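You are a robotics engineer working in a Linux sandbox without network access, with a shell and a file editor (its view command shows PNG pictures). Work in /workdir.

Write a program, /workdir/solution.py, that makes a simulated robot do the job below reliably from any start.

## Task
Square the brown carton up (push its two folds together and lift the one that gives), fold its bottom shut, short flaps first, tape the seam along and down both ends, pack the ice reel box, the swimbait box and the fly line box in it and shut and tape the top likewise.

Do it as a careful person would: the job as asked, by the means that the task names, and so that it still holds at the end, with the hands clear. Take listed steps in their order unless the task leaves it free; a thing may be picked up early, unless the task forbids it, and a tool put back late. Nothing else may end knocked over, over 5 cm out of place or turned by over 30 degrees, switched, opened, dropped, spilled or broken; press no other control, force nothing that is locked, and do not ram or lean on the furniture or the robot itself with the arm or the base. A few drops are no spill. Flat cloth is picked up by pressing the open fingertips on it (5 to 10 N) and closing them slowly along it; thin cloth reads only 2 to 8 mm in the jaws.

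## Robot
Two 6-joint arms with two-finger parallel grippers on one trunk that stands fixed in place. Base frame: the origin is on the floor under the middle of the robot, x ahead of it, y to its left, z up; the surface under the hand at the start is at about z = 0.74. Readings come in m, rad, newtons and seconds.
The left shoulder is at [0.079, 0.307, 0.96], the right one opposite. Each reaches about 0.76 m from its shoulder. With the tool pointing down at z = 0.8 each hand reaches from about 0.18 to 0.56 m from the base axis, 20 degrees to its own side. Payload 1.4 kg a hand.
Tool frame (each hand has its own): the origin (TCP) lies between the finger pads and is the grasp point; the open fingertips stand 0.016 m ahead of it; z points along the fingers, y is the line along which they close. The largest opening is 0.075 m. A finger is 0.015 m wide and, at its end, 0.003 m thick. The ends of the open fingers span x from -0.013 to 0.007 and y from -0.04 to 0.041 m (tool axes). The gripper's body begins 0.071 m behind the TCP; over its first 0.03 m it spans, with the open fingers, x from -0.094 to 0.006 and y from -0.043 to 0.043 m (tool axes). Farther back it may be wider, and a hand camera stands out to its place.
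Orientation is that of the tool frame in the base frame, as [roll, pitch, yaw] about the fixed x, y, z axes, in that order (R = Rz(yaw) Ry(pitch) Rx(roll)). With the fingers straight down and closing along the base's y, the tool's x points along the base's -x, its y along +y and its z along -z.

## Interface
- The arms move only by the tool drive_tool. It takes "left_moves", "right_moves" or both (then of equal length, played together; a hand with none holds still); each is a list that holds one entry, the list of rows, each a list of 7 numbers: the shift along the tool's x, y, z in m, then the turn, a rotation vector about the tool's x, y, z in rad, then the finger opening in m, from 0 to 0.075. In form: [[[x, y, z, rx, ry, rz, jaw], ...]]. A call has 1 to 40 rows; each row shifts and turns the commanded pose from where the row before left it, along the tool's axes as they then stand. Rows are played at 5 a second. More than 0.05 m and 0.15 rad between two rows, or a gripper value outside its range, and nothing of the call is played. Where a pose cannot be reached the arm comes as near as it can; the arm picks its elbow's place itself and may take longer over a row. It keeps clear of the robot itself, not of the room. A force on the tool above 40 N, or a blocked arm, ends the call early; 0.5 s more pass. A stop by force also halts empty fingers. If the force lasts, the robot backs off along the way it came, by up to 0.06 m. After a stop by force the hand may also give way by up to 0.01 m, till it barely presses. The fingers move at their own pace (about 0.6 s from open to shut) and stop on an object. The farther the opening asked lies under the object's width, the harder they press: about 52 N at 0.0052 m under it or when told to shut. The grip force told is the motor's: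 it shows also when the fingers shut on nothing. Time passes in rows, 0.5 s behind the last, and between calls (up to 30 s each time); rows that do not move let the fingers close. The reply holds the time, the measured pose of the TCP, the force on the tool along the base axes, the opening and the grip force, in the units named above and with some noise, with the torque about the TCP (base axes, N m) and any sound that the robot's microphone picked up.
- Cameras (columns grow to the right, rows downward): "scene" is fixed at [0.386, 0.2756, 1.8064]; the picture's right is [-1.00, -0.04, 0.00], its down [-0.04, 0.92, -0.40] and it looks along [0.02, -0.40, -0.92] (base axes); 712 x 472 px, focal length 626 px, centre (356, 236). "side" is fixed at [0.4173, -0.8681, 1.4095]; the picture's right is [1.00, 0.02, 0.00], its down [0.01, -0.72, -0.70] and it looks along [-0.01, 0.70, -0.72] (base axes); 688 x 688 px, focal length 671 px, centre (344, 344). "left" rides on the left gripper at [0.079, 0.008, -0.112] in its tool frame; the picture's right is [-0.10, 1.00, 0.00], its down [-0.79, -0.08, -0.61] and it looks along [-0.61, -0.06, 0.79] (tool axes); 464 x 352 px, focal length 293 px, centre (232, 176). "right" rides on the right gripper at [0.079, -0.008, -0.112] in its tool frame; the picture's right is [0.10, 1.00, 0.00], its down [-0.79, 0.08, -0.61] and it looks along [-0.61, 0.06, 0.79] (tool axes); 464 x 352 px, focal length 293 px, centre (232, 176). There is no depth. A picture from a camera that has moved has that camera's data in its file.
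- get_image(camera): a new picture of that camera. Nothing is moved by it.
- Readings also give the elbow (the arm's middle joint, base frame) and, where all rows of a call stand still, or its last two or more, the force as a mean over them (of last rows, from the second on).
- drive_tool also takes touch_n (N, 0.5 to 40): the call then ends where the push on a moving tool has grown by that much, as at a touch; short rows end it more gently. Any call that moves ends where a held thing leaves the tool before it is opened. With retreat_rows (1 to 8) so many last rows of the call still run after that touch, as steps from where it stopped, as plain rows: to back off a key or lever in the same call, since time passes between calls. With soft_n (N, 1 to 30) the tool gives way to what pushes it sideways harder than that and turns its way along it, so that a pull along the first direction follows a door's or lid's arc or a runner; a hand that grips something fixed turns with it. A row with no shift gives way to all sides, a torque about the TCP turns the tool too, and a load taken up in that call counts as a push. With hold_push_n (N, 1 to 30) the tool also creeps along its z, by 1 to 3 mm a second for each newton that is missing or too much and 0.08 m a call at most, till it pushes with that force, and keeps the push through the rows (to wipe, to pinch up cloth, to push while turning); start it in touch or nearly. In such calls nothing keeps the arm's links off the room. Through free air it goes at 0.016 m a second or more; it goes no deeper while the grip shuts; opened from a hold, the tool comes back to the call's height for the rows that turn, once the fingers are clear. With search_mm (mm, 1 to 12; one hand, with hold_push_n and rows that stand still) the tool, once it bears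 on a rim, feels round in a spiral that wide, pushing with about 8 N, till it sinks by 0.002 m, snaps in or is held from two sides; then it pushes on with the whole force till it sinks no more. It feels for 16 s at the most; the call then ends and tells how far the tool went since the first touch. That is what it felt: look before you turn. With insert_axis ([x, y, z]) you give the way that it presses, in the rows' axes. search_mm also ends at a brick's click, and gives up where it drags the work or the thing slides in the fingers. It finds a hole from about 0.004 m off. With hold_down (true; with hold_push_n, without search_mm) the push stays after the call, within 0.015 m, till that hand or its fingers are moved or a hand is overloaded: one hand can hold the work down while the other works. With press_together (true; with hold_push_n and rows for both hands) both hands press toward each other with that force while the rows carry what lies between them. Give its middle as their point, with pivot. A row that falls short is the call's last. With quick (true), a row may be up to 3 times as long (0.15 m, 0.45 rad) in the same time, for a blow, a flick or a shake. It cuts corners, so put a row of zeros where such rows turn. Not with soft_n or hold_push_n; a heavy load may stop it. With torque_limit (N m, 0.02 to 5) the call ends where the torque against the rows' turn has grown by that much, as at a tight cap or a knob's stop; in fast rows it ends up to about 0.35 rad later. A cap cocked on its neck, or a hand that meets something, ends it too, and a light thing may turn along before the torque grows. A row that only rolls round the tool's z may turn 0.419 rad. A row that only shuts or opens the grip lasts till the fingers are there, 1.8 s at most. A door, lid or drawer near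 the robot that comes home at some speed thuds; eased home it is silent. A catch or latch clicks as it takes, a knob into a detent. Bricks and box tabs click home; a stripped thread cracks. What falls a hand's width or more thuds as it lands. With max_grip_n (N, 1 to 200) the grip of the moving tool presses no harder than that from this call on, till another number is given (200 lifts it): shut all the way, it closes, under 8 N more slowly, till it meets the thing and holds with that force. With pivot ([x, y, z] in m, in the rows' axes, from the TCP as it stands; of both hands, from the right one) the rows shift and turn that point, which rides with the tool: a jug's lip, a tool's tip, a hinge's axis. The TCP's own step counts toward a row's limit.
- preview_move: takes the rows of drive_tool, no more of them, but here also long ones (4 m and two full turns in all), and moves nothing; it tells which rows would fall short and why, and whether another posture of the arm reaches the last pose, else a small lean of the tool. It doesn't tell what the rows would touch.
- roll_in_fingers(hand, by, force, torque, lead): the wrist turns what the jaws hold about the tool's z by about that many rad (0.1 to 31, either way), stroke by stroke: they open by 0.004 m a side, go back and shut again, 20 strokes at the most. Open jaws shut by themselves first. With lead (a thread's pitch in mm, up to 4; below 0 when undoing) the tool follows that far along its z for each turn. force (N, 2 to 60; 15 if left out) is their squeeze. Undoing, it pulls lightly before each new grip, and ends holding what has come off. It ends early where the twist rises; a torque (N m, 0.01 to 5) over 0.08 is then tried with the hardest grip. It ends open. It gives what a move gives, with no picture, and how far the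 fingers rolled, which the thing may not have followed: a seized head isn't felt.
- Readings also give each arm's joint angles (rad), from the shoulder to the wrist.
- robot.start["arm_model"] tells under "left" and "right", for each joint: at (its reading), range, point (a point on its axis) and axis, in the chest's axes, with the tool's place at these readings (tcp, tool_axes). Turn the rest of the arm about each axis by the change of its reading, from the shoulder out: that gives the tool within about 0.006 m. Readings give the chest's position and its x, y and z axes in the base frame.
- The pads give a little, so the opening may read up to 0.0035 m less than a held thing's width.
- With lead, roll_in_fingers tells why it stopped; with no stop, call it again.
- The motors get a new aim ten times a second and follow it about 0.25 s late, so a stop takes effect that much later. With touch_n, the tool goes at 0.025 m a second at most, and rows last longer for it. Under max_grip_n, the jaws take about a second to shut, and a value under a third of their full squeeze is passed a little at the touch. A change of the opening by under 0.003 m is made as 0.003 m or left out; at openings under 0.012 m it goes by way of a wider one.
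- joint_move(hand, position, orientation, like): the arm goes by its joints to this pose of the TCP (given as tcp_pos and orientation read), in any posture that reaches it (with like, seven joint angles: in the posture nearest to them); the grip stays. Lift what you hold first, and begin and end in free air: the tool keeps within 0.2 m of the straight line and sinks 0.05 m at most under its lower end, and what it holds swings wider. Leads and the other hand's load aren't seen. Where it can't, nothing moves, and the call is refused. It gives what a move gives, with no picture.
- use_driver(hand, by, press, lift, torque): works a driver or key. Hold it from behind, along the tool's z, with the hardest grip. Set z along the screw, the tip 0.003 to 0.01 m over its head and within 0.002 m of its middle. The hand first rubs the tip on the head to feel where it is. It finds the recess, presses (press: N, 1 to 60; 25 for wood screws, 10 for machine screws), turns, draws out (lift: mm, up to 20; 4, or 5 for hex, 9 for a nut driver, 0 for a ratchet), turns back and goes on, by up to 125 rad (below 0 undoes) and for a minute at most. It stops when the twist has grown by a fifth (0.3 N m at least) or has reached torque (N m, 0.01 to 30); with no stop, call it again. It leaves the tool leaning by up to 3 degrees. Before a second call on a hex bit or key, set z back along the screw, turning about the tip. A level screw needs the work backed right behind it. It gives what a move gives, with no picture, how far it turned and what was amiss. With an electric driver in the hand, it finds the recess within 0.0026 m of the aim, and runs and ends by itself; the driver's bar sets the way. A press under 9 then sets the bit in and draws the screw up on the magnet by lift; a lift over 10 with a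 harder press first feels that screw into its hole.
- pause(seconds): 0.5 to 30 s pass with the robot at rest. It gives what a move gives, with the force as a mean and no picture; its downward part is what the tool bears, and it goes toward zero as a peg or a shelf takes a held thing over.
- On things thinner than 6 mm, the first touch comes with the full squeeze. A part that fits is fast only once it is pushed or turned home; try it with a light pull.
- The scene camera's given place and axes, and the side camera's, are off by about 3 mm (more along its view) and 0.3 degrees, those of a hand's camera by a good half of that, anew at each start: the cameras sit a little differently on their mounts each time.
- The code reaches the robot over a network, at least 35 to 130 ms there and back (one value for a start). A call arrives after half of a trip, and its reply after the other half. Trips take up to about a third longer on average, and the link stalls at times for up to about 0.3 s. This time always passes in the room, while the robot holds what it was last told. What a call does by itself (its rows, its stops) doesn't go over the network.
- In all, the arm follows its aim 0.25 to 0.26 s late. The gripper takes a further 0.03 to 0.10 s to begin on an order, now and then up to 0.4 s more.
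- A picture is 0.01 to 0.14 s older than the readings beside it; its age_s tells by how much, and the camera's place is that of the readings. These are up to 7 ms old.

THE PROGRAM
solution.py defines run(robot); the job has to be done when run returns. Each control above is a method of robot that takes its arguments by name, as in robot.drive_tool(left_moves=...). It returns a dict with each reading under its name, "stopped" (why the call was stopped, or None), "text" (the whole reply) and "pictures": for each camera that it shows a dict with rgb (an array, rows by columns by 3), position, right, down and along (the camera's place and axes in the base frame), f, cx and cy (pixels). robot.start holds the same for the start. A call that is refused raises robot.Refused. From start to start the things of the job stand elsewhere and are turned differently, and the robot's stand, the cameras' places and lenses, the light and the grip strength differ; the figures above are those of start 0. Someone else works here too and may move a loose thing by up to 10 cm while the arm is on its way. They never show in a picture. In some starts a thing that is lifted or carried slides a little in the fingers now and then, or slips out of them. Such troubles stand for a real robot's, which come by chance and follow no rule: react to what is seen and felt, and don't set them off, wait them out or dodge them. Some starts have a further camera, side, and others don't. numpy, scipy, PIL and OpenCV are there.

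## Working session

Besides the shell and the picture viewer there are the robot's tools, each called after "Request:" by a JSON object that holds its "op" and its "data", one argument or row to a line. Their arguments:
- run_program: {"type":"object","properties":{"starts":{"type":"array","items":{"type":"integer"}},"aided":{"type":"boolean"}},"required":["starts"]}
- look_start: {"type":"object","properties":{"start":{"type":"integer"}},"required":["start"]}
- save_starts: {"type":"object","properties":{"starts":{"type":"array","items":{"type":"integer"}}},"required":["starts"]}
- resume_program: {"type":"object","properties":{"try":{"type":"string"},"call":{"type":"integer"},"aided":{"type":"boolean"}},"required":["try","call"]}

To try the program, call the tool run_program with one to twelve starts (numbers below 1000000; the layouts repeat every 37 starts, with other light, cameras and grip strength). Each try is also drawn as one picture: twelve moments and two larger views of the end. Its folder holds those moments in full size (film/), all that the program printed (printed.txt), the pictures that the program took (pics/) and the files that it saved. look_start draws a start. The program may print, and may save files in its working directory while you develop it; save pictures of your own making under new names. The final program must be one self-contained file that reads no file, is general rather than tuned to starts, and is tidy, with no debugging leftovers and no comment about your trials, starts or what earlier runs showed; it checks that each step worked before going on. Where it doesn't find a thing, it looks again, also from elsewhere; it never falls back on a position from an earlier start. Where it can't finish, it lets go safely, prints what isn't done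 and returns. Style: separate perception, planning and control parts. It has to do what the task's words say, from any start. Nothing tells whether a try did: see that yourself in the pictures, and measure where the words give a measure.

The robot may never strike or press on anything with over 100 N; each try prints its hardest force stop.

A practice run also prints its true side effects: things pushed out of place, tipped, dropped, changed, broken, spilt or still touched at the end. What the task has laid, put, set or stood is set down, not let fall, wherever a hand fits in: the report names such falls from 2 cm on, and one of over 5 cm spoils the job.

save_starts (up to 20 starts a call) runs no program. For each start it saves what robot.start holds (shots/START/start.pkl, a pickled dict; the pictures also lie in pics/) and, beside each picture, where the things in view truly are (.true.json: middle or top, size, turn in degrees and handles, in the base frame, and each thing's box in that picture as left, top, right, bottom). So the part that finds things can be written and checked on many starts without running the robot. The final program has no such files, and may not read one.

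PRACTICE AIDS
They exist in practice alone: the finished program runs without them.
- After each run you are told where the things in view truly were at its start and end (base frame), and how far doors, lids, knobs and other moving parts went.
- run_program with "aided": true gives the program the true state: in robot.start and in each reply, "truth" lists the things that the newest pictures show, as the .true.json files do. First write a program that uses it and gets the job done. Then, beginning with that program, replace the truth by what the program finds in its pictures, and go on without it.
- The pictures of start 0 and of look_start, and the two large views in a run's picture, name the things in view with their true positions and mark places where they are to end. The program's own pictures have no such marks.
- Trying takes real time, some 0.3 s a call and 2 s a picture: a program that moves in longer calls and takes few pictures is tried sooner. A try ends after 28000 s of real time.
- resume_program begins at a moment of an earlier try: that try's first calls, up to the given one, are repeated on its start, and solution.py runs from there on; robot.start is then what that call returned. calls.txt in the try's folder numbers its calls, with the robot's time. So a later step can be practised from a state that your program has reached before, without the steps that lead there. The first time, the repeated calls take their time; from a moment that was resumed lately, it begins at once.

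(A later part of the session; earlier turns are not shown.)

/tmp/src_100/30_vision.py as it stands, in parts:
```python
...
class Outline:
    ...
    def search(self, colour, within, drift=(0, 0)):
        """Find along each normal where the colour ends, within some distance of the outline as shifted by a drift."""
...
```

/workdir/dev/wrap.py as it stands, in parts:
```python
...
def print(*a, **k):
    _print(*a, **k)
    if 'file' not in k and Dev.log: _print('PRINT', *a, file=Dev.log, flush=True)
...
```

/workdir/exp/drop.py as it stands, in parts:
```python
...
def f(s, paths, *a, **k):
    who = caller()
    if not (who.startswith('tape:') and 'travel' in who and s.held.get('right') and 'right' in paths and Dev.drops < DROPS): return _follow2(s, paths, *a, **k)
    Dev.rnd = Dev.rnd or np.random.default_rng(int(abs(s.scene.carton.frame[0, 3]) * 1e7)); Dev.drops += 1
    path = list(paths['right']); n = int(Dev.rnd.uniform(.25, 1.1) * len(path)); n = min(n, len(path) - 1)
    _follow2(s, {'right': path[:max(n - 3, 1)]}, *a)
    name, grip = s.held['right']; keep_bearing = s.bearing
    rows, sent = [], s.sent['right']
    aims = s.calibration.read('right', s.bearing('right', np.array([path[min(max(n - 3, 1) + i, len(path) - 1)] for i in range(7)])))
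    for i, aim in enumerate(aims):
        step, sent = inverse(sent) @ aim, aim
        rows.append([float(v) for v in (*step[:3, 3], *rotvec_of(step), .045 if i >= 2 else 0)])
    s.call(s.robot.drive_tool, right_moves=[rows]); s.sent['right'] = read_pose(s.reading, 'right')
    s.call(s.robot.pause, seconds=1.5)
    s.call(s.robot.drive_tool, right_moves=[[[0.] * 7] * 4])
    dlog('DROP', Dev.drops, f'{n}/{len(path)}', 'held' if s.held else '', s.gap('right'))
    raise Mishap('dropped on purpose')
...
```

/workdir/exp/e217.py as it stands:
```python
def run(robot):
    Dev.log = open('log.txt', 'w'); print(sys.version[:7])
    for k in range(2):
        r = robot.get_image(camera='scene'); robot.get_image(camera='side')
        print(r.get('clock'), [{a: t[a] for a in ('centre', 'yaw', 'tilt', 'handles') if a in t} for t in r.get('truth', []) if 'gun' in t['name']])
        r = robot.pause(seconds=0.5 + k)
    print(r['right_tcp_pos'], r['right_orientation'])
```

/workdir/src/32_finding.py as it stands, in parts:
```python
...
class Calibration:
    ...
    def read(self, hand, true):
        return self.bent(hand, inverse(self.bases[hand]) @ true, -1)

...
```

```bash
cd /workdir; for s in 228 225 251; do echo == $s; grep -E "roller|heard|LOAD tape|^.{0,20}CAL" runs/106_start$s/log.txt | sed -E 's/\| l\[[^|]*\|/|/; s/w8[0-9] b.*//' | cut -c1-200 | head -24; done; cat dev/tapeview.py | head -40
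```

```text
== 228
[32 62s] CAL 1405 1690 [array([-0.1,  0.3, -0.1,  0.2,  0.8,  1. ]), array([-0.3, -0.5,  0.2, -1.4,  1.9, -0.1])] err[-1.  -0.2 -0.2] +0.3d lean-88.0 up[0. 0. 0. 0.]  w2? b 0? -0 0? 0 t 0? -0? 0? 0? @
[287 500s] tape:3163>travel | r[ 0.558 -0.301  1.097] e[ -3.  -1. -12.] 4.7d F[ 1. -1. -4.] g22 held[-3. -2.  4.] roller[153.  -1.  42.] true[154.   4.  44.] 
[292 502s] LOAD tape gun [-0.045 -0.017 -0.004] [ 0.181  0.001 -0.983] err[ 1.9 -1.7  1. ] handle[ 5.1 -2.3  2.5] 
[293 504s] tape:3165 | r[ 0.554 -0.303  1.057] e[ -5.  -1. -11.] 4.3d F[-0.  1. -3.] g22 held[-3. -0.  3.] roller[154.  -1.   2.] true[153.   2.   5.] 
[305 522s]    ! ['heard: rip, rip']
[305 522s] roll_on:3174 | r[ 0.525 -0.279  1.088] e[ 19. -19.  -6.] 10.5d F[ 4. -3. -5.] g22 H14:lbf-4 H14:fbf-2 H18:lw-8 held[-3. -5. -0.] roller[109.  -5.  35.] true[116.  -1.  37.] 
[309 531s]    ! ['heard: rip, rip, rip']
[309 531s] roll_on:3174 | r[ 0.437 -0.201  1.114] e[10. -1. 20.] 6.6d F[1. 0. 5.] g22 H18:fbf-6 H19:bbf-6 held[-5. -4.  1.] roller[33. -3. 58.] true[37.  2. 63.] 
[315 547s]    ! ['heard: rip, rip, rip, rip']
[316 550s] roll_on:3174 | r[ 0.212 -0.014  1.042] e[ -2.  -1. -10.] 2.1d F[-0.  1. -4.] g22 held[-6. -1.  4.] roller[-141.   -1.   38.] true[-145.    4.   42.] 
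[322 562s]    ! ['heard: rip, rip']
[322 562s] roll_on:3174 | r[ 0.225 -0.029  1.003] e[-10.  16.  -5.] 9.0d F[-4.  2. -3.] g22 H17:rbf?+0 H20:rw-6 held[-7.  0.  3.] | l[ 0.461 -0.16   0.915] e[ 31. -35.  65.] 19.6d F[ 1. -2. 19.] g30 f
[323 568s]    ! ['heard: snap']
[323 568s] end_strip:3213 | r[ 0.248 -0.043  1.063] e[ -4.  -2. -15.] 3.3d F[-0. -1. -4.] g22 held[-5. -1.  4.] | l[ 0.466 -0.16   0.916] e[ 21. -31.  59.] 16.7d F[ 0. -1. 17.] g30 f1:lbf-1 f4:fbf-6 r
== 225
[40 66s] CAL 1605 1927 [array([-0.1, -0.8,  0. , -0.8, -0.2, -1. ]), array([ 0.1, -0.2,  0.6,  1.5,  0.4, -0.6])] err[-1.1 -0.7 -0.2] +0.3d lean-88.0 up[0. 0. 0. 0.]  w2? b 0? -0 0? 0 t 0? -0? 0? 0 @0
[323 586s] tape:3163>travel | r[ 0.579 -0.292  1.092] e[ -2.  -1. -16.] 4.5d F[-1. -1. -5.] g22 held[-2. -4. -2.] roller[154.   1.  37.] true[154.   0.  41.] 
[328 590s] LOAD tape gun [-0.042 -0.017 -0.009] [ 0.342  0.    -0.94 ] err[ 0.2 -4.2  0.4] handle[ 2.4 -4.1  2. ] 
[329 592s] tape:3165 | r[ 0.58  -0.292  1.047] e[ -2.  -1. -18.] 4.7d F[ 2. -1. -4.] g22 held[ 1. -3.  0.] roller[154.   0.  -4.] true[156.   1.  -4.] 
[341 608s]    ! ['heard: rip']
[341 608s] roll_on:3174 | r[ 0.551 -0.267  1.087] e[ 28. -19.  -6.] 11.7d F[ 4. -3. -5.] g22 H14:lbf-2 H14:fbf-2 H18:lw-8 held[-1. -7. -0.] roller[111.   1.  36.] true[119.   3.  37.] 
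[345 619s]    ! ['heard: rip, rip, rip, rip']
[345 619s] roll_on:3174 | r[ 0.463 -0.203  1.113] e[19.  2. 19.] 7.9d F[ 2. -1.  7.] g22 H20:bbf-4 H20:lbf+2 H19:fbf-4 held[-3. -6.  1.] roller[43.  6. 60.] true[49.  7. 63.] 
[351 635s]    ! ['heard: rip, rip, rip, rip']
[352 638s] roll_on:3174 | r[ 0.232 -0.037  1.049] e[  0.   0. -13.] 2.7d F[ 0. -1. -4.] g22 held[-2. -2.  3.] roller[-139.    1.   37.] true[-138.    6.   39.] 
[358 650s]    ! ['heard: rip']
[358 650s] roll_on:3174 | r[ 0.245 -0.056  1.011] e[ -6.  16. -10.] 8.7d F[-6.  3. -2.] g22 H16:rbf+1 H18:rw-4 held[-5.  0.  3.] | l[ 0.495 -0.176  0.913] e[ 35. -35.  69.] 20.0d F[ 1. -0. 19.] g30 f4
[359 653s] end_strip:3212 | r[ 0.247 -0.061  1.002] e[ -6.  17. -13.] 9.6d F[-6.  2. -2.] g22 H16:rbf+2 H18:rw-5 held[-4.  1.  2.] | l[ 0.493 -0.176  0.913] e[ 36. -36.  70.] 20.6d F[ 2. -1. 20.] g30 
[360 658s]    ! ['heard: snap']
[360 658s] end_strip:3213 | r[ 0.26  -0.058  1.058] e[  1.  -3. -17.] 3.4d F[-1. -1. -5.] g22 held[-3.  0.  0.] | l[ 0.503 -0.175  0.914] e[ 26. -32.  64.] 17.1d F[ 1.  1. 18.] g30 f1:lbf-3 f0:fbf-5 r
[399 729s] tape:3163>travel | r[ 0.557 -0.301  1.096] e[ -6.  -1. -12.] 4.0d F[-0.  0. -4.] g22 held[-0. -3.  4.] roller[155.  -3.  41.] true[156.   2.  41.] 
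[405 733s] LOAD tape gun [-0.047 -0.017 -0.005] [ 0.335  0.001 -0.942] err[-0.3 -3.3  1.5] handle[ 2.1 -3.7  2.5] 
[406 735s] tape:3165 | r[ 0.555 -0.303  1.056] e[ -6.  -1. -14.] 5.0d F[ 2. -0. -3.] g22 held[-1. -2.  4.] roller[152.  -4.  -1.] true[153.   1.  -1.] 
[418 753s]    ! ['heard: rip, rip']
[418 753s] roll_on:3174 | r[ 0.526 -0.281  1.093] e[ 21. -21.  -3.] 11.5d F[ 2. -4. -4.] g22 H14:lbf-3 H14:fbf-3 H18:lw-9 held[-2. -7.  1.] roller[107.  -6.  38.] true[115.  -1.  39.] 
[422 763s]    ! ['heard: rip, rip, rip']
[422 763s] roll_on:3174 | r[ 0.442 -0.199  1.118] e[14.  1. 22.] 7.5d F[ 2. -1.  7.] g22 H20:bbf-4 H18:fbf-4 held[-4. -5.  2.] roller[37. -2. 60.] true[43.  4. 64.] 
[429 782s]    ! ['heard: rip, rip, rip, rip']
[430 784s] roll_on:3174 | r[ 0.224 -0.019  1.054] e[ -5.   2. -10.] 2.3d F[ 0. -0. -4.] g22 held[-3. -2.  4.] roller[-142.   -2.   39.] true[-143.    4.   41.] 
== 251
[32 62s] CAL 1356 1638 [array([ 0.1, -0.3,  0. , -1.8,  0.4, -1.3]), array([ 0.2, -0.2,  0.9,  0.5, -0.9, -2.6])] err[-0.5  0.7 -0.2] -0.1d lean-88.0 up[0. 0. 0. 0.] (stale) w2? b 0? -0 0? 0 t 0? -0? 
[297 524s] tape:3163>travel | r[ 0.572 -0.286  1.096] e[ -2.  -2. -12.] 4.1d F[ 3. -0. -4.] g22 held[-4. -0.  5.] roller[156.   0.  41.] true[154.   6.  43.] 
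[302 526s] LOAD tape gun [-0.045 -0.017 -0.005] [ 0.326  0.001 -0.945] err[ 1.7 -0.1  3.6] handle[ 4.  -1.2  2.5] 
[303 529s] tape:3165 | r[ 0.57  -0.288  1.057] e[ -3.  -2. -11.] 4.3d F[-1. -0. -5.] g22 held[-3. -1.  3.] roller[155.  -2.   2.] true[155.   3.   4.] 
[315 546s]    ! ['heard: rip, rip']
[315 546s] roll_on:3174 | r[ 0.538 -0.265  1.092] e[ 25. -20.  -5.] 12.3d F[ 3. -3. -6.] g22 H14:fbf-1 H14:lbf-2 H18:lw-7 held[-3. -4.  0.] roller[110.  -5.  38.] true[115.  -0.  41.] 
[319 556s]    ! ['heard: rip, rip, rip, rip']
[319 556s] roll_on:3174 | r[ 0.452 -0.206  1.116] e[13. -2. 18.] 7.2d F[ 1. -1.  7.] g22 H18:fbf-5 H18:lbf-1 H19:bbf-4 held[-4. -3.  2.] roller[39. -3. 59.] true[41.  2. 63.] 
[325 572s]    ! ['heard: rip, rip, rip, rip']
[326 575s] roll_on:3174 | r[ 0.211 -0.04   1.053] e[ -2.  -0. -11.] 2.5d F[ 0.  1. -4.] g22 held[-2. -1.  4.] roller[-140.   -0.   39.] true[-140.    4.   40.] 
[332 587s]    ! ['heard: rip, rip']
[332 587s] roll_on:3174 | r[ 0.224 -0.056  1.013] e[-11.  18.  -9.] 9.2d F[-5.  2. -4.] g22 H16:rbf-0 H18:rw-6 held[-4.  1.  4.] | l[ 0.488 -0.17   0.915] e[ 39. -39.  70.] 20.8d F[ 1. -1. 20.] g30 f4
[333 593s]    ! ['heard: snap']
[333 593s] end_strip:3213 | r[ 0.24  -0.06   1.063] e[ -3.  -2. -15.] 3.4d F[-0. -1. -6.] g22 held[-2.  1.  3.] | l[ 0.495 -0.17   0.916] e[ 29. -35.  65.] 17.6d F[ 0. -0. 17.] g30 f4:fbf-5 f4:lbf-5 r
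"""tapeview.py run... : rectified faces as inspect_tape saw them"""
import sys
__name__='lib';exec(open('/workdir/dev/fits.py').read())
import re
def tape_records(run):
    calls=[int(l[1:].split()[0]) for l in open(run+'/log.txt') if 'inspect_tape' in l and '| l[' in l]
    R=records(run)
    return [next(r for r in R if r[0]>c and r[1]=='refined' and r[4].name==CARTON) for c in calls]
def unrolled(u,v):
    """u along the tape from the -x wall's foot to the +x wall's foot"""
    L=OUTSIDE[0]/2
    x=np.clip(u,-L,L);z=LID-np.maximum(np.abs(u)-L,0)
    n=np.where((np.abs(u)>L)[:,None],np.sign(u)[:,None]*X,Z)
    return np.column_stack([x,v,z]),n
def strips(r):
    views=views_of(r[3]);c=r[6];out=[]
    us,vs=np.arange(-.215,.215,.001),np.arange(-.075,.075,.001)
    u,v=grid(us,vs);p,n=unrolled(u,v);p=apply(c.frame,p);n=n@c.frame[:3,:3].T
    for w in views:
        ok=w.clear_to(p,())&(dot(unit(w.frame[:3,3]-p),n)>.1)
        im=(sample(w.rgb,w.project(p))*ok[:,None]).reshape(len(us),len(vs),3).transpose(1,0,2)[...,::-1]
        im=np.ascontiguousarray(np.uint8(im));cv2.putText(im,w.camera,(3,12),0,.4,(0,255,255));out.append(im)
    return np.hstack(out+[0*out[0]]*(4-len(out)))
if len(sys.argv)>1 and 'tapeview' in sys.argv[0]:
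    cv2.imwrite('/workdir/v/a.jpg',np.vstack([strips(r) for run in sys.argv[1:] for r in tape_records(run)]))
```

```bash
cd /workdir; ls runs/105_start228/pics | grep png | awk -F_ '$1>=296 && $1<=400' | tr '\n' ' '; cat dev/crop.py; cat dev/load.py
```

```text
296_scene.png 297_side.png 299_scene.png 300_side.png 301_right.png 310_scene.png 311_side.png 312_right.png 314_scene.png 315_side.png 316_right.png 322_left.png 323_scene.png 324_side.png 325_right.png 328_scene.png 329_side.png 330_left.png 335_scene.png 336_side.png 337_left.png 339_scene.png 340_side.png 341_left.png 352_scene.png 353_side.png 354_right.png 357_scene.png 358_side.png 359_scene.png 360_side.png 361_right.png 363_right.png 365_left.png 366_scene.png 367_side.png 369_left.png 372_scene.png 373_side.png 374_right.png 380_left.png 381_scene.png 382_side.png 383_right.png 386_scene.png 387_side.png 388_left.png 393_scene.png 394_side.png 395_left.png 397_scene.png 398_side.png 399_left.png #!/usr/bin/env python3
"""crop.py x y z half cols w files... : crops round a 3D point"""
import sys,json,numpy as np,cv2
P=np.array(sys.argv[1:4],float);half=float(sys.argv[4]);cols,w=map(int,sys.argv[5:7]);ims=[]
for f in sys.argv[7:]:
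    c=json.load(open(f[:-4]+'.json'));d=P-c['position'];z=d@c['along'];u=c['cx']+c['f']*(d@c['right'])/z;v=c['cy']+c['f']*(d@c['down'])/z;h=half*c['f']/z;k=w/(2*h)
    i=cv2.warpAffine(cv2.imread(f),np.array([[k,0,-k*(u-h)],[0,k,-k*(v-h)]]),(w,w),flags=cv2.INTER_CUBIC);cv2.putText(i,f.split('/')[-1][:-4],(3,14),0,.45,(0,255,255));ims.append(i)
ims+=[0*ims[0]]*(-len(ims)%cols);cv2.imwrite('/workdir/v/a.jpg',np.vstack([np.hstack(ims[k:k+cols]) for k in range(0,len(ims),cols)]),[1,88])
import sys,glob,time,json
exec(''.join(open(f).read() for f in sorted(glob.glob('/workdir/src/*.py')))+"RESUME='';STOP_BEFORE=99;NO_SIDE=0;KEEP_VIEWS=0;SPLIT=''\n"+open('/workdir/dev/wrap.py').read())
Dev.log=open('/dev/null','w')
class NoCal:
    def camera(s,c,g): return g
def plain_view(f):
    p=json.load(open(f[:-4]+'.json'));p['rgb']=cv2.imread(f)[...,::-1];return View(f[:-4].split('_')[-1],p,NoCal(),[])
```

```bash
cd /workdir; P=runs/105_start228/pics; python3 dev/crop.py 0.52 -0.26 0.90 0.10 4 330 $P/387_side.png $P/394_side.png $P/398_side.png $(ls $P/*_side.png | awk -F'[/_]' '$5>400 && $5<470' | head -5); ls $P | grep png | awk -F_ '$1>400 && $1<=480' | tr '\n' ' '; awk '$1>=300 && $1<=345' runs/105_start228/calls.txt | tr '\n' ';' | sed 's/drive_tool/d/g; s/get_image/i/g; s/ s / /g'
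```

```text
409_scene.png 410_side.png 411_right.png 415_scene.png 416_side.png 417_scene.png 418_side.png 419_right.png 421_right.png 423_left.png 424_scene.png 425_side.png 427_left.png 430_scene.png 431_side.png 432_right.png 438_left.png 439_scene.png 440_side.png 441_right.png 444_scene.png 445_side.png 446_left.png 451_scene.png 452_side.png 453_left.png 455_scene.png 456_side.png 457_left.png 467_scene.png 468_side.png 469_right.png 474_scene.png 475_side.png 476_scene.png 477_side.png 478_right.png 480_right.png 300 526.6 i;301 526.7 i;302 526.8 i;303 526.9 i;304 528.7 d;305 532.1 d;306 532.2 i;307 532.3 i;308 532.4 i;309 534.3 d;310 536.1 d;311 537.8 d;312 540.2 d;313 540.3 i;314 540.4 i;315 540.5 i;316 545.8 d;317 545.9 i;318 546.0 i;319 546.1 i;320 555.8 d;321 558.0 d;322 560.2 d;323 562.6 d;324 570.6 d;325 572.0 d;326 573.0 d;327 574.6 d;328 575.8 d;329 576.0 i;330 576.1 i;331 576.2 i;332 580.4 d;333 584.0 d;334 584.0 i;335 584.1 i;336 584.4 i;337 584.5 i;338 584.6 i;339 588.9 d;340 589.0 i;341 592.9 d;342 592.9 i;343 593.0 i;344 593.1 i;345 597.2 d;
```

View /workdir/v/a.jpg

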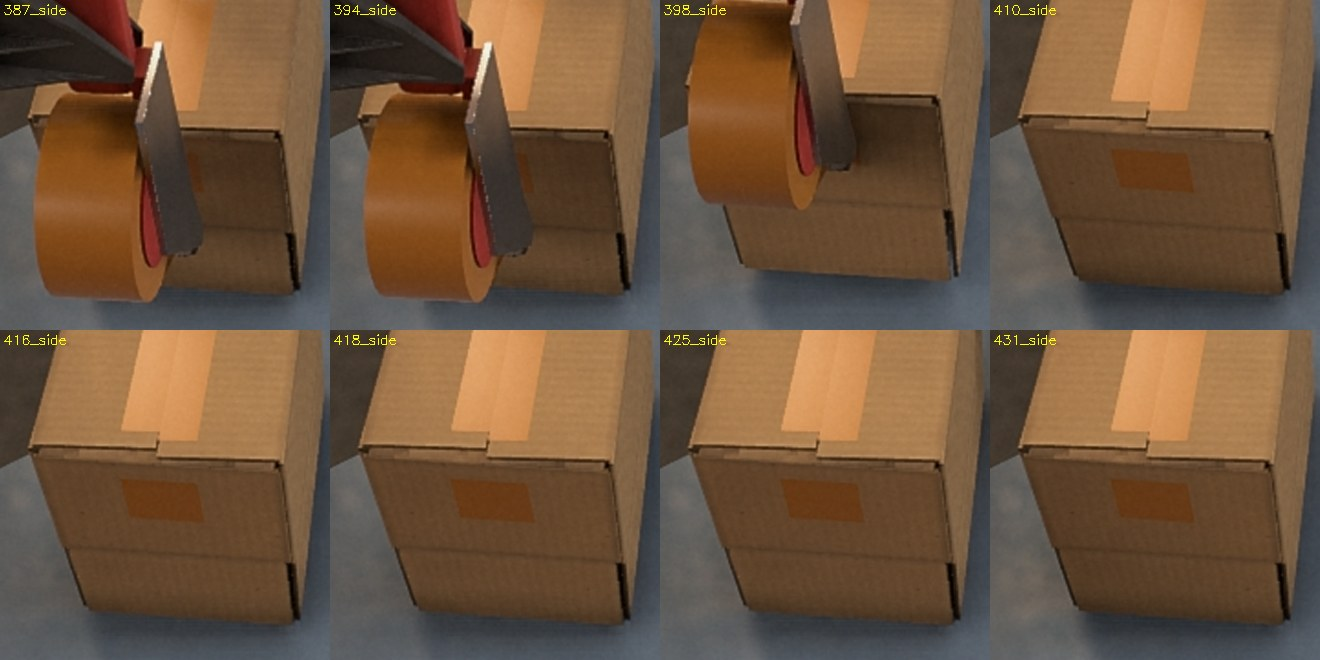

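```bash
cd /workdir; cat > dev/tip.py <<'P'
import re,sys,glob
for f in sorted(sum((glob.glob(f'/workdir/runs/{r}*/log.txt') for r in sys.argv[1:]),[])):
    L=open(f).read().split('\n');ro=[i for i,l in enumerate(L) if ' roll_on:' in l]
    for i in ro:
        m=re.search(r'true\[\s*(-?\d+)\.\s+(-?\d+)\.\s+(-?\d+)\.\]',L[i])
        if not m or int(m[1])<95: continue
        prev=next(l for l in L[i-1::-1] if ' begin_strip:' in l)
        st=lambda l:re.search(r'@(\S+) y(\S+) t(\S+)',l).groups()
        a,b=st(prev),st(L[i]);pa,pb=[[float(v) for v in s[0].split(',')] for s in (a,b)]
        nxt=next((l for l in L[i+1:] if ' roll_on:' in l),'');c=st(nxt) if nxt else None
        heard=lambda k:re.sub(r".*heard: |'\]|ip|,| ",'',L[k-1]) if 'heard' in L[k-1] else '-'
        j=next((k for k in ro if k>i),None)
        print(f[14:26],'bottom' if pa[2]>.83 else 'top   ','roller',m.groups(),'moved',[round(1000*(y-x)) for x,y in zip(pa,pb)],'tilt',b[2],'after',[round(1000*(float(y)-x)) for x,y in zip(pa,c[0].split(','))] if c else '',heard(i),heard(j) if j else '',re.search(r'\| l\[[^\]]*\]',prev)[0])
P
python3 dev/tip.py 09 106
```

```text
090_start13/ bottom roller ('128', '1', '35') moved [-1, 0, 1] tilt 90 after [-1, 0, 0] rr rrr | l[ 0.331 -0.125  0.913]
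090_start24/ bottom roller ('125', '3', '41') moved [-2, 5, 2] tilt 90 after [-1, 5, 0] rr rrr | l[ 0.363 -0.142  0.915]
090_start24/ top    roller ('127', '3', '44') moved [0, 0, 0] tilt 90 after [0, 0, 0] rr rrr | l[ 0.364 -0.132  0.845]
090_start30/ bottom roller ('124', '-4', '40') moved [0, 1, 1] tilt 90 after [0, 0, 0] rr rrr | l[ 0.362 -0.104  0.914]
090_start30/ top    roller ('127', '-3', '36') moved [0, 0, 0] tilt 90 after [0, 0, 0] rsnaprsnaprr rrr | l[ 0.353 -0.119  0.844]
090_start32/ bottom roller ('116', '-5', '39') moved [-5, 5, 6] tilt 90 after [0, 0, 0] rr rrrr | l[ 0.349 -0.119  0.913]
090_start33/ bottom roller ('118', '-2', '43') moved [-6, 6, 7] tilt 90 after [1, 1, 0] rr rrrr | l[ 0.343 -0.139  0.913]
090_start33/ top    roller ('126', '0', '41') moved [0, 0, 0] tilt 90 after [0, 0, 0] rr rrr | l[ 0.357 -0.119  0.844]
090_start35/ bottom roller ('124', '-0', '41') moved [-2, 1, 2] tilt 90 after [0, 0, 0] rr rrr | l[ 0.36  -0.143  0.914]
090_start35/ top    roller ('127', '2', '37') moved [0, 0, 0] tilt 90 after [0, 0, 0] rr rrr | l[ 0.363 -0.134  0.843]
092_start39/ bottom roller ('119', '-0', '43') moved [-4, 5, 5] tilt 90 after [0, 0, 0] rr rrrr | l[ 0.34  -0.115  0.913]
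092_start49/ bottom roller ('120', '0', '42') moved [-6, 11, 3] tilt 90 after [-3, 9, 0] rr rrr | l[ 0.353 -0.137  0.914]
092_start56/ bottom roller ('122', '3', '42') moved [-7, 7, 8] tilt 90 after [0, 1, 0] rr rrrr | l[ 0.354 -0.123  0.912]
092_start56/ top    roller ('132', '8', '43') moved [0, 0, 0] tilt 90 after [0, 0, 0] rr rrr | l[ 0.355 -0.134  0.843]
092_start66/ bottom roller ('123', '3', '37') moved [-3, 3, 1] tilt 90 after [-2, 2, 0] rr rrr | l[ 0.369 -0.128  0.913]
092_start66/ top    roller ('126', '2', '41') moved [0, 0, 0] tilt 90 after [0, 0, 0] rr rrr | l[ 0.367 -0.129  0.844]
092_start68/ bottom roller ('125', '2', '41') moved [-1, 2, 1] tilt 90 after [0, 1, 0] rr rrr | l[ 0.323 -0.133  0.915]
092_start68/ top    roller ('126', '0', '40') moved [0, 0, 0] tilt 90 after [0, 0, 0] rr rrr | l[ 0.329 -0.109  0.845]
092_start69/ bottom roller ('118', '-3', '39') moved [-7, 6, 7] tilt 90 after [0, 0, 0] rr rrr | l[ 0.34  -0.119  0.913]
092_start69/ top    roller ('129', '-1', '35') moved [0, 0, 0] tilt 90 after [0, 0, 0] rsnaprsnaprr rrr | l[ 0.362 -0.131  0.844]
092_start73/ bottom roller ('123', '-2', '41') moved [-2, 2, 3] tilt 90 after [0, 1, 0] rr rrr | l[ 0.368 -0.144  0.912]
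092_start73/ top    roller ('126', '1', '39') moved [0, 0, 0] tilt 90 after [0, 0, 0] rr rrr | l[ 0.364 -0.133  0.843]
094_start53/ bottom roller ('109', '5', '39') moved [-15, 4, 11] tilt 92 after [0, 0, 0] r rrr | l[ 0.363 -0.089  0.919]
098_start37/ bottom roller ('126', '1', '39') moved [-1, 2, 2] tilt 90 after [1, 2, 0] rr rrr | l[ 0.362 -0.133  0.911]
098_start37/ top    roller ('128', '0', '40') moved [0, 0, 0] tilt 90 after [0, 0, 0] rr rrr | l[ 0.354 -0.133  0.842]
098_start38/ bottom roller ('116', '-2', '41') moved [-4, 4, 5] tilt 90 after [0, 0, 0] rr rrrr | l[ 0.36  -0.125  0.912]
098_start38/ top    roller ('123', '3', '42') moved [0, 0, 0] tilt 90 after [0, 0, 0] rr rrr | l[ 0.348 -0.128  0.844]
098_start39/ bottom roller ('122', '-1', '38') moved [-4, 4, 5] tilt 90 after [0, 0, 0] rr rrrr | l[ 0.344 -0.116  0.913]
098_start39/ top    roller ('125', '1', '42') moved [0, 0, 0] tilt 90 after [0, 0, 0] rr rrr | l[ 0.373 -0.138  0.844]
098_start40/ bottom roller ('128', '-3', '38') moved [-2, 2, 3] tilt 90 after [1, 1, 0] rr rrr | l[ 0.362 -0.142  0.914]
098_start40/ top    roller ('125', '8', '42') moved [0, 0, 0] tilt 90 after [0, 0, 0] rr rrr | l[ 0.362 -0.125  0.843]
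098_start41/ bottom roller ('118', '-0', '38') moved [-4, 4, 5] tilt 90 after [0, 0, 0] rr rrrr | l[ 0.359 -0.123  0.913]
098_start41/ top    roller ('127', '4', '40') moved [0, 0, 0] tilt 90 after [0, 0, 0] rr rrr | l[ 0.368 -0.137  0.845]
098_start42/ bottom roller ('121', '-1', '41') moved [-4, 5, 5] tilt 90 after [0, 1, 0] rr rrrr | l[ 0.354 -0.093  0.915]
098_start42/ top    roller ('130', '-3', '42') moved [0, 0, 0] tilt 90 after [0, 0, 0] rr rrr | l[ 0.344 -0.112  0.843]
098_start43/ bottom roller ('114', '-2', '37') moved [-8, 6, 8] tilt 90 after [0, 0, 0] rr rrr | l[ 0.342 -0.129  0.914]
098_start43/ top    roller ('129', '3', '42') moved [0, 0, 0] tilt 90 after [0, 0, 0] rr rr | l[ 0.359 -0.136  0.842]
098_start44/ bottom roller ('117', '-3', '39') moved [-2, 3, 4] tilt 90 after [0, 0, 0] rr rrr | l[ 0.339 -0.132  0.912]
098_start44/ top    roller ('122', '0', '42') moved [0, 0, 0] tilt 90 after [0, 0, 0] rr rrr | l[ 0.361 -0.135  0.845]
098_start49/ bottom roller ('119', '3', '42') moved [-5, 9, 2] tilt 90 after [-3, 9, 0] rr rrr | l[ 0.362 -0.141  0.917]
098_start49/ top    roller ('125', '3', '41') moved [0, 0, 0] tilt 90 after [0, 0, 0] rr rrr | l[ 0.362 -0.133  0.846]
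098_start50/ bottom roller ('120', '-1', '40') moved [-4, 7, 6] tilt 90 after [0, 1, 0] rr rrrr | l[ 0.32  -0.123  0.917]
098_start50/ top    roller ('127', '3', '42') moved [0, 0, 0] tilt 90 after [0, 0, 0] rr rrr | l[ 0.323 -0.112  0.843]
098_start90/ bottom roller ('116', '4', '39') moved [-10, 4, 8] tilt 91 after [1, 1, 0] rr rrr | l[ 0.378 -0.14   0.913]
099_start57/ bottom roller ('125', '1', '40') moved [0, 0, 1] tilt 90 after [0, 0, 0] rr rrr | l[ 0.348 -0.11   0.916]
099_start57/ top    roller ('122', '8', '39') moved [0, 0, 0] tilt 90 after [0, 0, 0] rr rrr | l[ 0.371 -0.147  0.842]
099_start58/ bottom roller ('119', '0', '41') moved [-5, 4, 5] tilt 90 after [1, 1, 0] rr rrrr | l[ 0.355 -0.126  0.912]
099_start58/ top    roller ('125', '1', '42') moved [0, 0, 0] tilt 90 after [0, 0, 0] rr rrr | l[ 0.366 -0.144  0.843]
099_start59/ bottom roller ('118', '-3', '37') moved [-6, 5, 6] tilt 90 after [0, 1, 0] rr rsnaprrr | l[ 0.344 -0.126  0.912]
099_start59/ top    roller ('127', '-4', '40') moved [0, 0, 0] tilt 90 after [0, 0, 0] rr rrr | l[ 0.357 -0.119  0.843]
099_start60/ bottom roller ('117', '-0', '37') moved [-6, 6, 7] tilt 90 after [0, 0, 0] rr rrrr | l[ 0.345 -0.125  0.912]
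099_start60/ top    roller ('121', '2', '39') moved [0, 0, 0] tilt 90 after [0, 0, 0] rr rrr | l[ 0.349 -0.123  0.843]
099_start61/ bottom roller ('125', '-2', '38') moved [-3, 3, 4] tilt 90 after [1, 1, 0] rr rrrr | l[ 0.357 -0.142  0.913]
099_start61/ top    roller ('130', '5', '41') moved [0, 0, 0] tilt 90 after [0, 0, 0] rr rrr | l[ 0.367 -0.136  0.844]
099_start62/ bottom roller ('115', '-3', '37') moved [-5, 4, 5] tilt 90 after [0, 0, 0] rr rrrr | l[ 0.357 -0.108  0.916]
099_start62/ top    roller ('123', '1', '38') moved [0, 0, 0] tilt 90 after [0, 0, 0] rr rrr | l[ 0.366 -0.139  0.842]
099_start63/ bottom roller ('118', '-0', '40') moved [-5, 4, 6] tilt 90 after [0, 0, 0] rr rrrr | l[ 0.349 -0.131  0.916]
099_start63/ top    roller ('127', '7', '38') moved [0, 0, 0] tilt 90 after [0, 0, 0] rr rrr | l[ 0.35  -0.133  0.845]
099_start64/ bottom roller ('120', '2', '37') moved [-3, 3, 4] tilt 90 after [0, 0, 0] rr rrrr | l[ 0.354 -0.124  0.916]
099_start64/ top    roller ('124', '3', '39') moved [0, 0, 0] tilt 90 after [0, 0, 0] rr rrr | l[ 0.355 -0.124  0.846]
099_start65/ bottom roller ('127', '-0', '38') moved [-1, 1, 2] tilt 90 after [0, 0, 0] rr rrr | l[ 0.349 -0.117  0.913]
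099_start65/ top    roller ('128', '2', '41') moved [0, 0, 0] tilt 90 after [0, 0, 0] rr rrr | l[ 0.354 -0.127  0.843]
099_start67/ bottom roller ('123', '1', '39') moved [-2, 5, 1] tilt 90 after [0, 5, 0] rr rrr | l[ 0.364 -0.144  0.913]
099_start67/ top    roller ('124', '2', '41') moved [0, 0, 0] tilt 90 after [0, 0, 0] rr rrr | l[ 0.351 -0.12   0.845]
099_start70/ bottom roller ('120', '-0', '38') moved [-4, 4, 5] tilt 90 after [0, 0, 0] rr rrrr | l[ 0.364 -0.113  0.915]
099_start70/ top    roller ('128', '-0', '40') moved [0, 0, 0] tilt 90 after [0, 0, 0] rr rrr | l[ 0.351 -0.123  0.845]
099_start70/ top    roller ('127', '-1', '41') moved [0, 0, 0] tilt 90 after [0, 0, 0] rr rr | l[ 0.35  -0.123  0.845]
099_start90/ bottom roller ('119', '2', '39') moved [-4, 3, 4] tilt 90 after [0, 0, 0] rr rrrr | l[ 0.404 -0.141  0.914]
106_start225 bottom roller ('119', '3', '37') moved [-5, 3, 5] tilt 90 after [0, 0, 0] r rrrr | l[ 0.354 -0.14   0.914]
106_start225 bottom roller ('115', '-1', '39') moved [-6, 4, 7] tilt 90 after [0, -1, 0] rr rrr | l[ 0.353 -0.131  0.913]
106_start228 bottom roller ('116', '-1', '37') moved [-7, 5, 7] tilt 90 after [0, 1, 0] rr rrr | l[ 0.346 -0.133  0.914]
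106_start251 bottom roller ('115', '-0', '41') moved [-8, 5, 8] tilt 90 after [0, 0, 0] rr rrrr | l[ 0.348 -0.141  0.916]
```

```bash
cd /workdir; cat src/46_plan_items.py src/49_plan_places.py
```

```text
# ----------------------------------------------------------------------------------------------
# Planning: picking boxes up, setting them aside and packing them
# ----------------------------------------------------------------------------------------------

HOVER, HOOK_DEPTH = 0.055, 0.013
FLOOR, SNUG = -0.045, 0.07
BOX_HANDY, GUN_HANDY = vec(0.38, 0.26, TABLE), vec(0.4, -0.48, TABLE)
# The ends of the carton stay free, so that the short flaps can be creased deep into it.
PACKING = {"ice reel box": upright(0.031 * Y, 0),
           "fly line box": upright(-0.032 * Y, 0),
           "swimbait box": upright(0 * Y, SHUT)}


def width_in(box, grip):
    return 2 * np.abs(grip[:3, 1]) @ box.solids[0].half


def box_grips(box):
    """Tool poses in a box's frame that take it by two upright faces, and how much speaks against each."""
    half, up = box.solids[0].half, np.rint(box.frame[2, :3])
    tilt, camera, along = grid(np.arange(-60, 61, 5) * DEG, vec(-1, 1), vec(-0.6, -0.3, 0, 0.3, 0.6))
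    grips, costs = [], []
    for closing in np.eye(3):
        if closing @ up == 0 and closing @ half < 0.03:
            length = cross(up, closing)
            axes = tool_axes(swung(-up, length, tilt), camera[:, None] * swung(length, up, tilt))
            spots = along[:, None] * length * half + (np.abs(up) @ half - 0.023) * up
            grips.append(placed(TIP, axes, spots))
            costs.append(0.12 * np.abs(along) + 0.03 * np.abs(tilt))
    return np.concatenate(grips), np.concatenate(costs)


def picks(scene, name, hand):
    """The grips with which a hand can take a box where it lies, and their worth."""
    box = scene.things[name]
    grips, costs = box_grips(box)
    tools = box.frame @ grips
    score = worth(hand, [tools, shifted(tools, HOVER * Z)], OPEN, scene.blocks(name), slack=0.004)
    balls = arm_balls(hand, tools, OPEN)
    room = np.minimum(clearance(balls[:, PALM], [TABLE_BLOCK] + box.blocks()),
                      clearance(balls, [scene.carton.hull()]) - 0.005)
    score = np.minimum(score, PER_METRE * room)
    keep = (score > LEAST) & (clearance(balls, [TABLE_BLOCK]) > 0.002)
    return grips[keep], score[keep], costs[keep]


def parking_spots(scene, name, keep_free, count=72):
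    """Poses for a box in easy reach of the left hand, away from other things and from some blocks."""
    box = scene.things[name]
    frames = scattered(box.frame, spots_in((0.24, 0.62), (0.1, 0.45), 0.025), np.arange(0, 360, 30) * DEG)
    rim = apply(frames, box.solids[0].rim(0, 0.03))
    points = with_radii(rim, np.zeros(rim.shape[1]))
    inland = scene.inland(rim).min(axis=1)
    room = np.min([clearance(points, scene.blocks(name)) - 0.03, clearance(points, keep_free), inland - 0.015], axis=0)
    reach = np.linalg.norm(frames[:, :2, 3] - ARM_BASE["left"][:2], axis=1)
    score = 2 * np.minimum(room, 0.02) + 0.3 * np.minimum(inland, 0.07) - np.maximum(np.abs(reach - 0.33) - 0.07, 0)
    order = np.argsort(0.15 * gap(frames, box.frame)[0] - score)
    return frames[order[room[order] > min(0, max(room.max() - 0.005, -0.01))][:count]]


def free_spot(scene, name, hand, grip, goal):
    """The goal for a held box, or the nearest free pose if something else has come to lie there."""
    box, blocks = scene.things[name], scene.blocks(name) + TRUNK
    frames = shifted(goal, np.column_stack(grid(*[np.arange(-8, 9) * 0.02] * 2, [0])))
    rim, tools = apply(frames, box.solids[0].rim(0, 0.02)), frames @ grip
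    room = np.minimum(clearance(with_radii(rim, np.zeros(rim.shape[1])), blocks), scene.inland(rim).min(axis=1) + 0.015)
    distance = gap(frames, goal)[0]
    free = worth(hand, [tools, shifted(tools, HOVER * Z)], OPEN, blocks, slack=0.006) > 0
    free &= room > np.where(distance > 0.01, 0.015, 0)
    return frames[np.argmin(distance + ~free)]


def plan_transfer(scene, name, goals):
    """A hand, its grip on a box and one of the goals, for a move across the table."""
    plans = []
    for hand in HANDS:
        grips, first, costs = picks(scene, name, hand)
        for rank, goal in enumerate(goals if len(grips) else ()):
            tools = goal @ grips
            score = worth(hand, [tools, shifted(tools, HOVER * Z)], OPEN, scene.blocks(name), score=first)
            rating = np.where(score > LEAST, 1 + np.minimum(score, 0.25) - costs - 0.0005 * rank, 0)
            plans.append((rating.max(), hand, grips[rating.argmax()], goal))
    return plans[best(vec(0, *[plan[0] for plan in plans]), "move the " + name) - 1][1:]


def slide_gains(scene, name, ways):
    """How much it helps to slide a thing by each of these shifts, in view of what it would run into."""
    thing = scene.things[name]
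    rim = np.vstack([block.rim(0, 0.03) for block in thing.solids])
    swept = np.concatenate([apply(shifted(thing.frame, share * ways), rim) for share in (0.3, 0.6, 1)], axis=1)
    room = np.minimum(clearance(with_radii(swept, np.zeros(swept.shape[1])), scene.blocks(name) + TRUNK),
                      scene.inland(swept).min(axis=1))
    middles, handy = thing.frame[:2, 3] + ways[:, :2], GUN_HANDY if name == GUN else BOX_HANDY
    return 10 * np.minimum(room, 0.015) - np.linalg.norm(middles - handy[:2], axis=1)


def plan_hook(scene, name):
    """A stroke in which slanting fingers reach over the far edge of a box and draw it nearer; and the box's shift."""
    box, blocks, leanings = scene.things[name], scene.blocks(name) + [TABLE_BLOCK], attitudes(range(20, 61, 10), 20)
    faces = np.vstack([np.eye(3), -np.eye(3)])
    face, length = grid(np.flatnonzero(np.abs(faces @ box.frame[2, :3]) < 0.5), vec(0.04, 0.07, 0.11))
    normals = faces[face] @ box.frame[:3, :3].T
    gains = slide_gains(scene, name, -(length[:, None] + 0.01) * normals)

    def hook(choice):
        hand, k = choice
        edge = apply(box.frame, (faces[face[k]] + np.rint(box.frame[2, :3])) * box.solids[0].half) - HOOK_DEPTH * Z
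        pick, behind = grid(np.flatnonzero((leanings[:, :, 2] @ normals[k] > 0.2) & (leanings[:, 2, 0] < 0.25)),
                            vec(0.02, 0.03, 0.04))
        first = placed(TIP, leanings[pick], edge + behind[:, None] * normals[k])
        way = -(behind + length[k] - 0.015)[:, None] * normals[k]
        tools = np.array([shifted(first, 0.04 * Z), *(shifted(first, share * way) for share in np.linspace(0, 1, 5)),
                          shifted(first, way + 0.01 * normals[k] + 0.04 * Z)])
        score = worth(hand, tools, 0, blocks, score=PER_METRE * clearance(arm_balls(hand, first, 0), box.blocks()))
        rating = np.minimum(score, 0.2) - 0.1 * np.abs(leanings[pick, :, 2] @ cross(Z, normals[k])) - behind
        chosen = best(np.where(score > LEAST, 1 + rating, 0), "reach behind the " + name)
        return rating[chosen] + 4 * gains[k], Stroke(hand, tools[:, chosen]), -length[k] * normals[k]

    helpful = np.flatnonzero(gains > slide_gains(scene, name, np.zeros((1, 3)))[0] + 0.01)
    return best_plan(hook, itertools.product(HANDS, some(helpful, f"to draw the {name} to")))[1:]


def plan_pull(scene, name):
    """A stroke that draws a thing from beyond a good grip's reach toward where it is handy; and the thing's shift.

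    Where the fingers cannot get behind the thing, they press on its top.
    """
    if name in ITEMS:
        with contextlib.suppress(NoWay):
            return plan_hook(scene, name)
    top = scene.things[name].blocks()[-1].frame[:3, 3] * (1, 1, 2) - TABLE * Z
    length, turn = grid(vec(0.05, 0.08, 0.12), np.arange(0, 360, 15) * DEG)
    ways, axes = length[:, None] * swung(X, Y, turn), attitudes(range(0, 61, 10), 20)
    gains, blocks = slide_gains(scene, name, ways), scene.blocks(name) + [TABLE_BLOCK]

    def pull(choice):
        hand, k = choice
        spots = top - (0.012 * unit(ways[k]) if name in ITEMS else 0) + np.linspace(0, 1, 4)[:, None] * ways[k]
        score = worth(hand, [placed(TIP, axes, spot) for spot in (spots[0] + 0.03 * Z, *spots)], 0, blocks)
        score -= 0.5 * np.maximum(np.abs(axes[:, 2, 0]) - 0.45, 0)
        stroke = pressed_along(hand, axes[best(score, "reach the " + name)], spots, 10 if name == GUN else 4)
        return min(score.max(), 0.2) + 4 * gains[k], stroke, ways[k]

    return best_plan(pull, itertools.product(HANDS, np.argsort(-gains)[:6]))[1:]


def backed(board, depth):
    """A board made thicker on its outer face, so that it cannot pass between the balls that stand for a hand."""
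    return Block(board.frame @ pose(depth / 2 * Z), 2 * board.half + depth * Z)


def packing_ways(carton, box, level):
    """Ways for a box from over the carton down to its place, by moment and candidate, and how much speaks against each.

    The hand fills the carton nearly from end to end, so the box may lean, dip and shift a little to suit it.
    """
    spot = PACKING[box.name]
    lean, half_turn, dip, shift = grid(np.unique(np.sign(spot[1, 3]) * vec(8, 12, 16)) * DEG, vec(0, np.pi),
                                       np.linspace(-10, 10, 9) * DEG, np.linspace(-0.008, 0.008, 5))
    up = np.rint(box.frame[2, :3])
    length = Y if up[0] else X
    axes = (rot(lean[:, None] * X) @ spot[:3, :3] @ rot(dip[:, None] * Y) @ rot(half_turn[:, None] * Z)
            @ np.array([length, cross(up, length), up]))
    heights = level - (axes[:, 2] @ box.corners().T).min(axis=1)
    goals = pose(apply(spot, shift[:, None] * X) + heights[:, None] * Z, axes)
    over = (crease(Y)[2] + FLAP + 0.015 - level) * Z - 0.5 * spot[1, 3] * Y
    ways = np.array([shifted(goals, rise) for rise in (over, over / 2 + 0.0275 * Z, 0.055 * Z, 0.025 * Z, 0 * Z)])
    return carton.frame @ ways, 0.1 * np.abs(lean) + 0.25 * np.abs(dip) + 2 * np.abs(shift)


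def plan_packing(scene, name, level, held=None):
    """The worth, the hand, its grip on a box, and the box's way down to a level in the carton.

    Held is the hand and the grip, if the box has been taken already.
    """
    carton, box, plans = scene.carton, scene.things[name], []
    blocks = scene.blocks(CARTON, *ITEMS) + [backed(board, 0.02) for board in carton.blocks()]
    ways, against = packing_ways(carton, box, level)
    for hand in held[:1] if held else HANDS:
        grips, first, costs = (held[1][None], vec(AMPLE), vec(0)) if held else picks(scene, name, hand)
        way, grip = np.nonzero(np.abs((ways[-1, :, None] @ grips)[..., 2, 0]) < 0.25)
        if len(way):
            tools = ways[::-1, way] @ grips[grip]
            score = worth(hand, tools, width_in(box, grips[0]) + 0.006, blocks, slack=0.005 if held else 0.001)
            rating = 2 * np.minimum(score, 0.2) + 0.2 * np.minimum(first[grip], 0.2) - 0.2 * costs[grip] - against[way]
            k = np.argmax(rating + (score > (LEAST if held else SNUG)))
            plans.append((score[k] * (held is not None or score[k] > SNUG), hand, grips[grip[k]], ways[:, way[k]]))
    return plans[best(vec(0, *[plan[0] for plan in plans]), "pack the " + name) - 1]


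def packing_stands(scene, name, level):
    """Poses on the table from which a box can be packed, for one that cannot be from where it lies."""
    box = scene.things[name]
    spots = (spot for spot in parking_spots(scene, name, [scene.carton.hull()], 240)[::5]
             if planned_worth(plan_packing, scene.having(at(box, spot)), name, level))
    return list(itertools.islice(spots, 8))


# ----------------------------------------------------------------------------------------------
# Planning: the places on the table at which both arms can do each part of the work
# ----------------------------------------------------------------------------------------------

SQUARING_PLACE = upright(vec(0.41, -0.06, TABLE), -105 * DEG)
LYING_PLACE = upright(vec(0.425, -0.11, TABLE), -113 * DEG)
TAPING_PLACE = upright(vec(0.425, -0.19, TABLE), -45 * DEG)
ROLLING_PLACE = upright(vec(0.425, -0.09, TABLE), -95 * DEG)
PACKING_PLACE = upright(vec(0.335, 0.075, TABLE), -44 * DEG)
WORK_AREA = Block(pose((0.36, -0.18, TABLE)), (0.44, 0.66, 0.2))


def around(place, shift, turn):
    """Places near one, the nearest first."""
    steps = np.linspace(-1, 1, 9)
    x, y, yaw = grid(shift * steps, shift * steps, turn * steps[::2])
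    order = np.argsort(np.hypot(x, y) + 0.15 * np.abs(yaw), kind="stable")
    return shifted(place @ upright(vec(0, 0, 0), yaw), np.column_stack([x, y, 0 * x]))[order]


def free_places(scene, carton, places, attitude=np.eye(3), room=0.025, overhang=0.015):
    """The carton's poses at those places where it has the table under it and keeps clear of other things."""
    frames = carton.resting(places @ pose(axes=attitude))
    rim = apply(frames, at(carton, pose()).hull().rim(0, 0.03))
    rooms = clearance(with_radii(rim, np.zeros(rim.shape[1])), scene.blocks(CARTON) + TRUNK)
    free = rooms > np.clip(rooms.max() - 0.003, 0, room)
    support = scene.inland(rim).min(axis=1) + overhang
    return some(frames[free & (support > min(0, support[free].max(initial=-0.03) - 0.01))], "for the carton")


def either_way(frames):
    """Each pose and its half turn about the vertical."""
    return np.array([frame @ upright(vec(0, 0, 0), turn) for frame in frames for turn in (0, np.pi)])


def around_right(place, shift, turn, rate):
    """Places near one; the nearer to the robot they are, the more they are turned for the right arm's sake."""
    places = around(place, shift, turn)
    return places @ upright(vec(0, 0, 0), -rate * np.maximum(place[0, 3] - places[:, 0, 3], 0))


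def taping_places(scene):
    return free_places(scene.without(*ITEMS), Carton(0), around_right(TAPING_PLACE, 0.06, 10 * DEG, 4))


def packing_places(scene):
    return free_places(scene, Carton(0, lower=[SHUT] * 4), around(PACKING_PLACE, 0.08, 20 * DEG), room=0.012,
                       overhang=0.064)


def needed_room(scene, squaring_place):
    """The blocks of air that the carton and the hands will take up."""
    blocks = [WORK_AREA, Block(packing_places(scene.without(*ITEMS))[0], (0.26, 0.19, 0.3))]
    if scene.carton.is_flat():
        sweep = between(scene.carton.place() @ FLAT_MIDDLE, squaring_place @ FLAT_MIDDLE, np.linspace(0, 1, 6))
        blocks += [Block(frame, np.add(FLAT_SIZE, 0.04)) for frame in sweep]
    return blocks


def intrusion(box, blocks):
    return -min(block.distance(apply(box.frame, box.solids[0].rim(0, 0.02))).min() for block in blocks)


def is_handy(scene, name):
    """Whether the left hand can well take a box with the open carton at its packing place, or a little nearer."""
    place = packing_places(scene.without(*ITEMS))[0]
    nearer = 0.02 * unit((scene.things[name].frame - place)[:3, 3] * (1, 1, 0))
    later = scene.having(Carton(0, lower=[SHUT] * 4, frame=shifted(place, nearer)))
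    return np.any(picks(later, name, "left")[1] > 3 * LEAST)


def best_place(scene, places, planner):
    """Of the carton's present pose and some places spread widely, the one that suits a piece of work best."""
    frames = [scene.carton.frame, *scene.carton.resting(places[::len(places) // 20 + 1])]
    worths = vec(*[planned_worth(planner, scene.having(at(scene.carton, frame))) for frame in frames])
    return frames[np.argmax(np.minimum(worths, 0.16) - 0.3 * gap(np.array(frames), frames[0])[0])]


def rolling_places(scene):
    """Poses for a carton that stands on its open end, from which it can be rolled onto its side."""
    return free_places(scene, scene.carton, around(ROLLING_PLACE, 0.04, 8 * DEG), rot(np.pi * X), room=0.012)


def lying_places(scene):
    """Poses for a lying carton, with the end at work toward the robot, at which the right hand can take a flap."""
    places = around_right(LYING_PLACE, 0.072, 4 * DEG, 2.5)
    return free_places(scene, scene.carton, places, rot(SHUT * X), room=0.008, overhang=0.06)


def plan_lay_down(scene):
    return plan_squeeze(scene, lying_places(scene)[:30:5])


def plan_stand_up(scene, places):
    """The pinch that stands a lying carton on its far end, at the first of these places if it can."""
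    goals = either_way(np.concatenate([places[:1], places[3:20:8], places[40::40]]))
    return plan_pinch(scene, [scene.carton.resting(goal) for goal in goals], swinging_ways)


def squaring_worths(scene, places):
    """How good these places are for squaring the carton: in reach, on the table and clear of the other things."""
    room, support = flat_room(scene, places)
    return np.min([Squaring(places, FLAT).worth(scene.blocks(CARTON)), 20 * room, 10 * support + 0.1], axis=0)


def stand_up_worth(scene, place):
    return planned_worth(plan_stand_up, scene.having(Carton(0, frame=lying(place, SHUT))), taping_places(scene))


def plan_squaring_place(scene):
    """Where to square the carton, so that it is also handy for standing it up; and the worth of that place."""
    places = around(SQUARING_PLACE, 0.06, 8 * DEG)
    score = squaring_worths(scene, places)
    distance, angle = gap(places, SQUARING_PLACE)
    plans = []
    for index in np.argsort(distance + 0.15 * angle - np.minimum(score, 0.22))[:12]:
        plans.append((places[index], min(score[index], stand_up_worth(scene, places[index]) + 0.02)))
        if plans[-1][1] > 0.2:
            break
    return max(plans, key=lambda plan: plan[1])
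```

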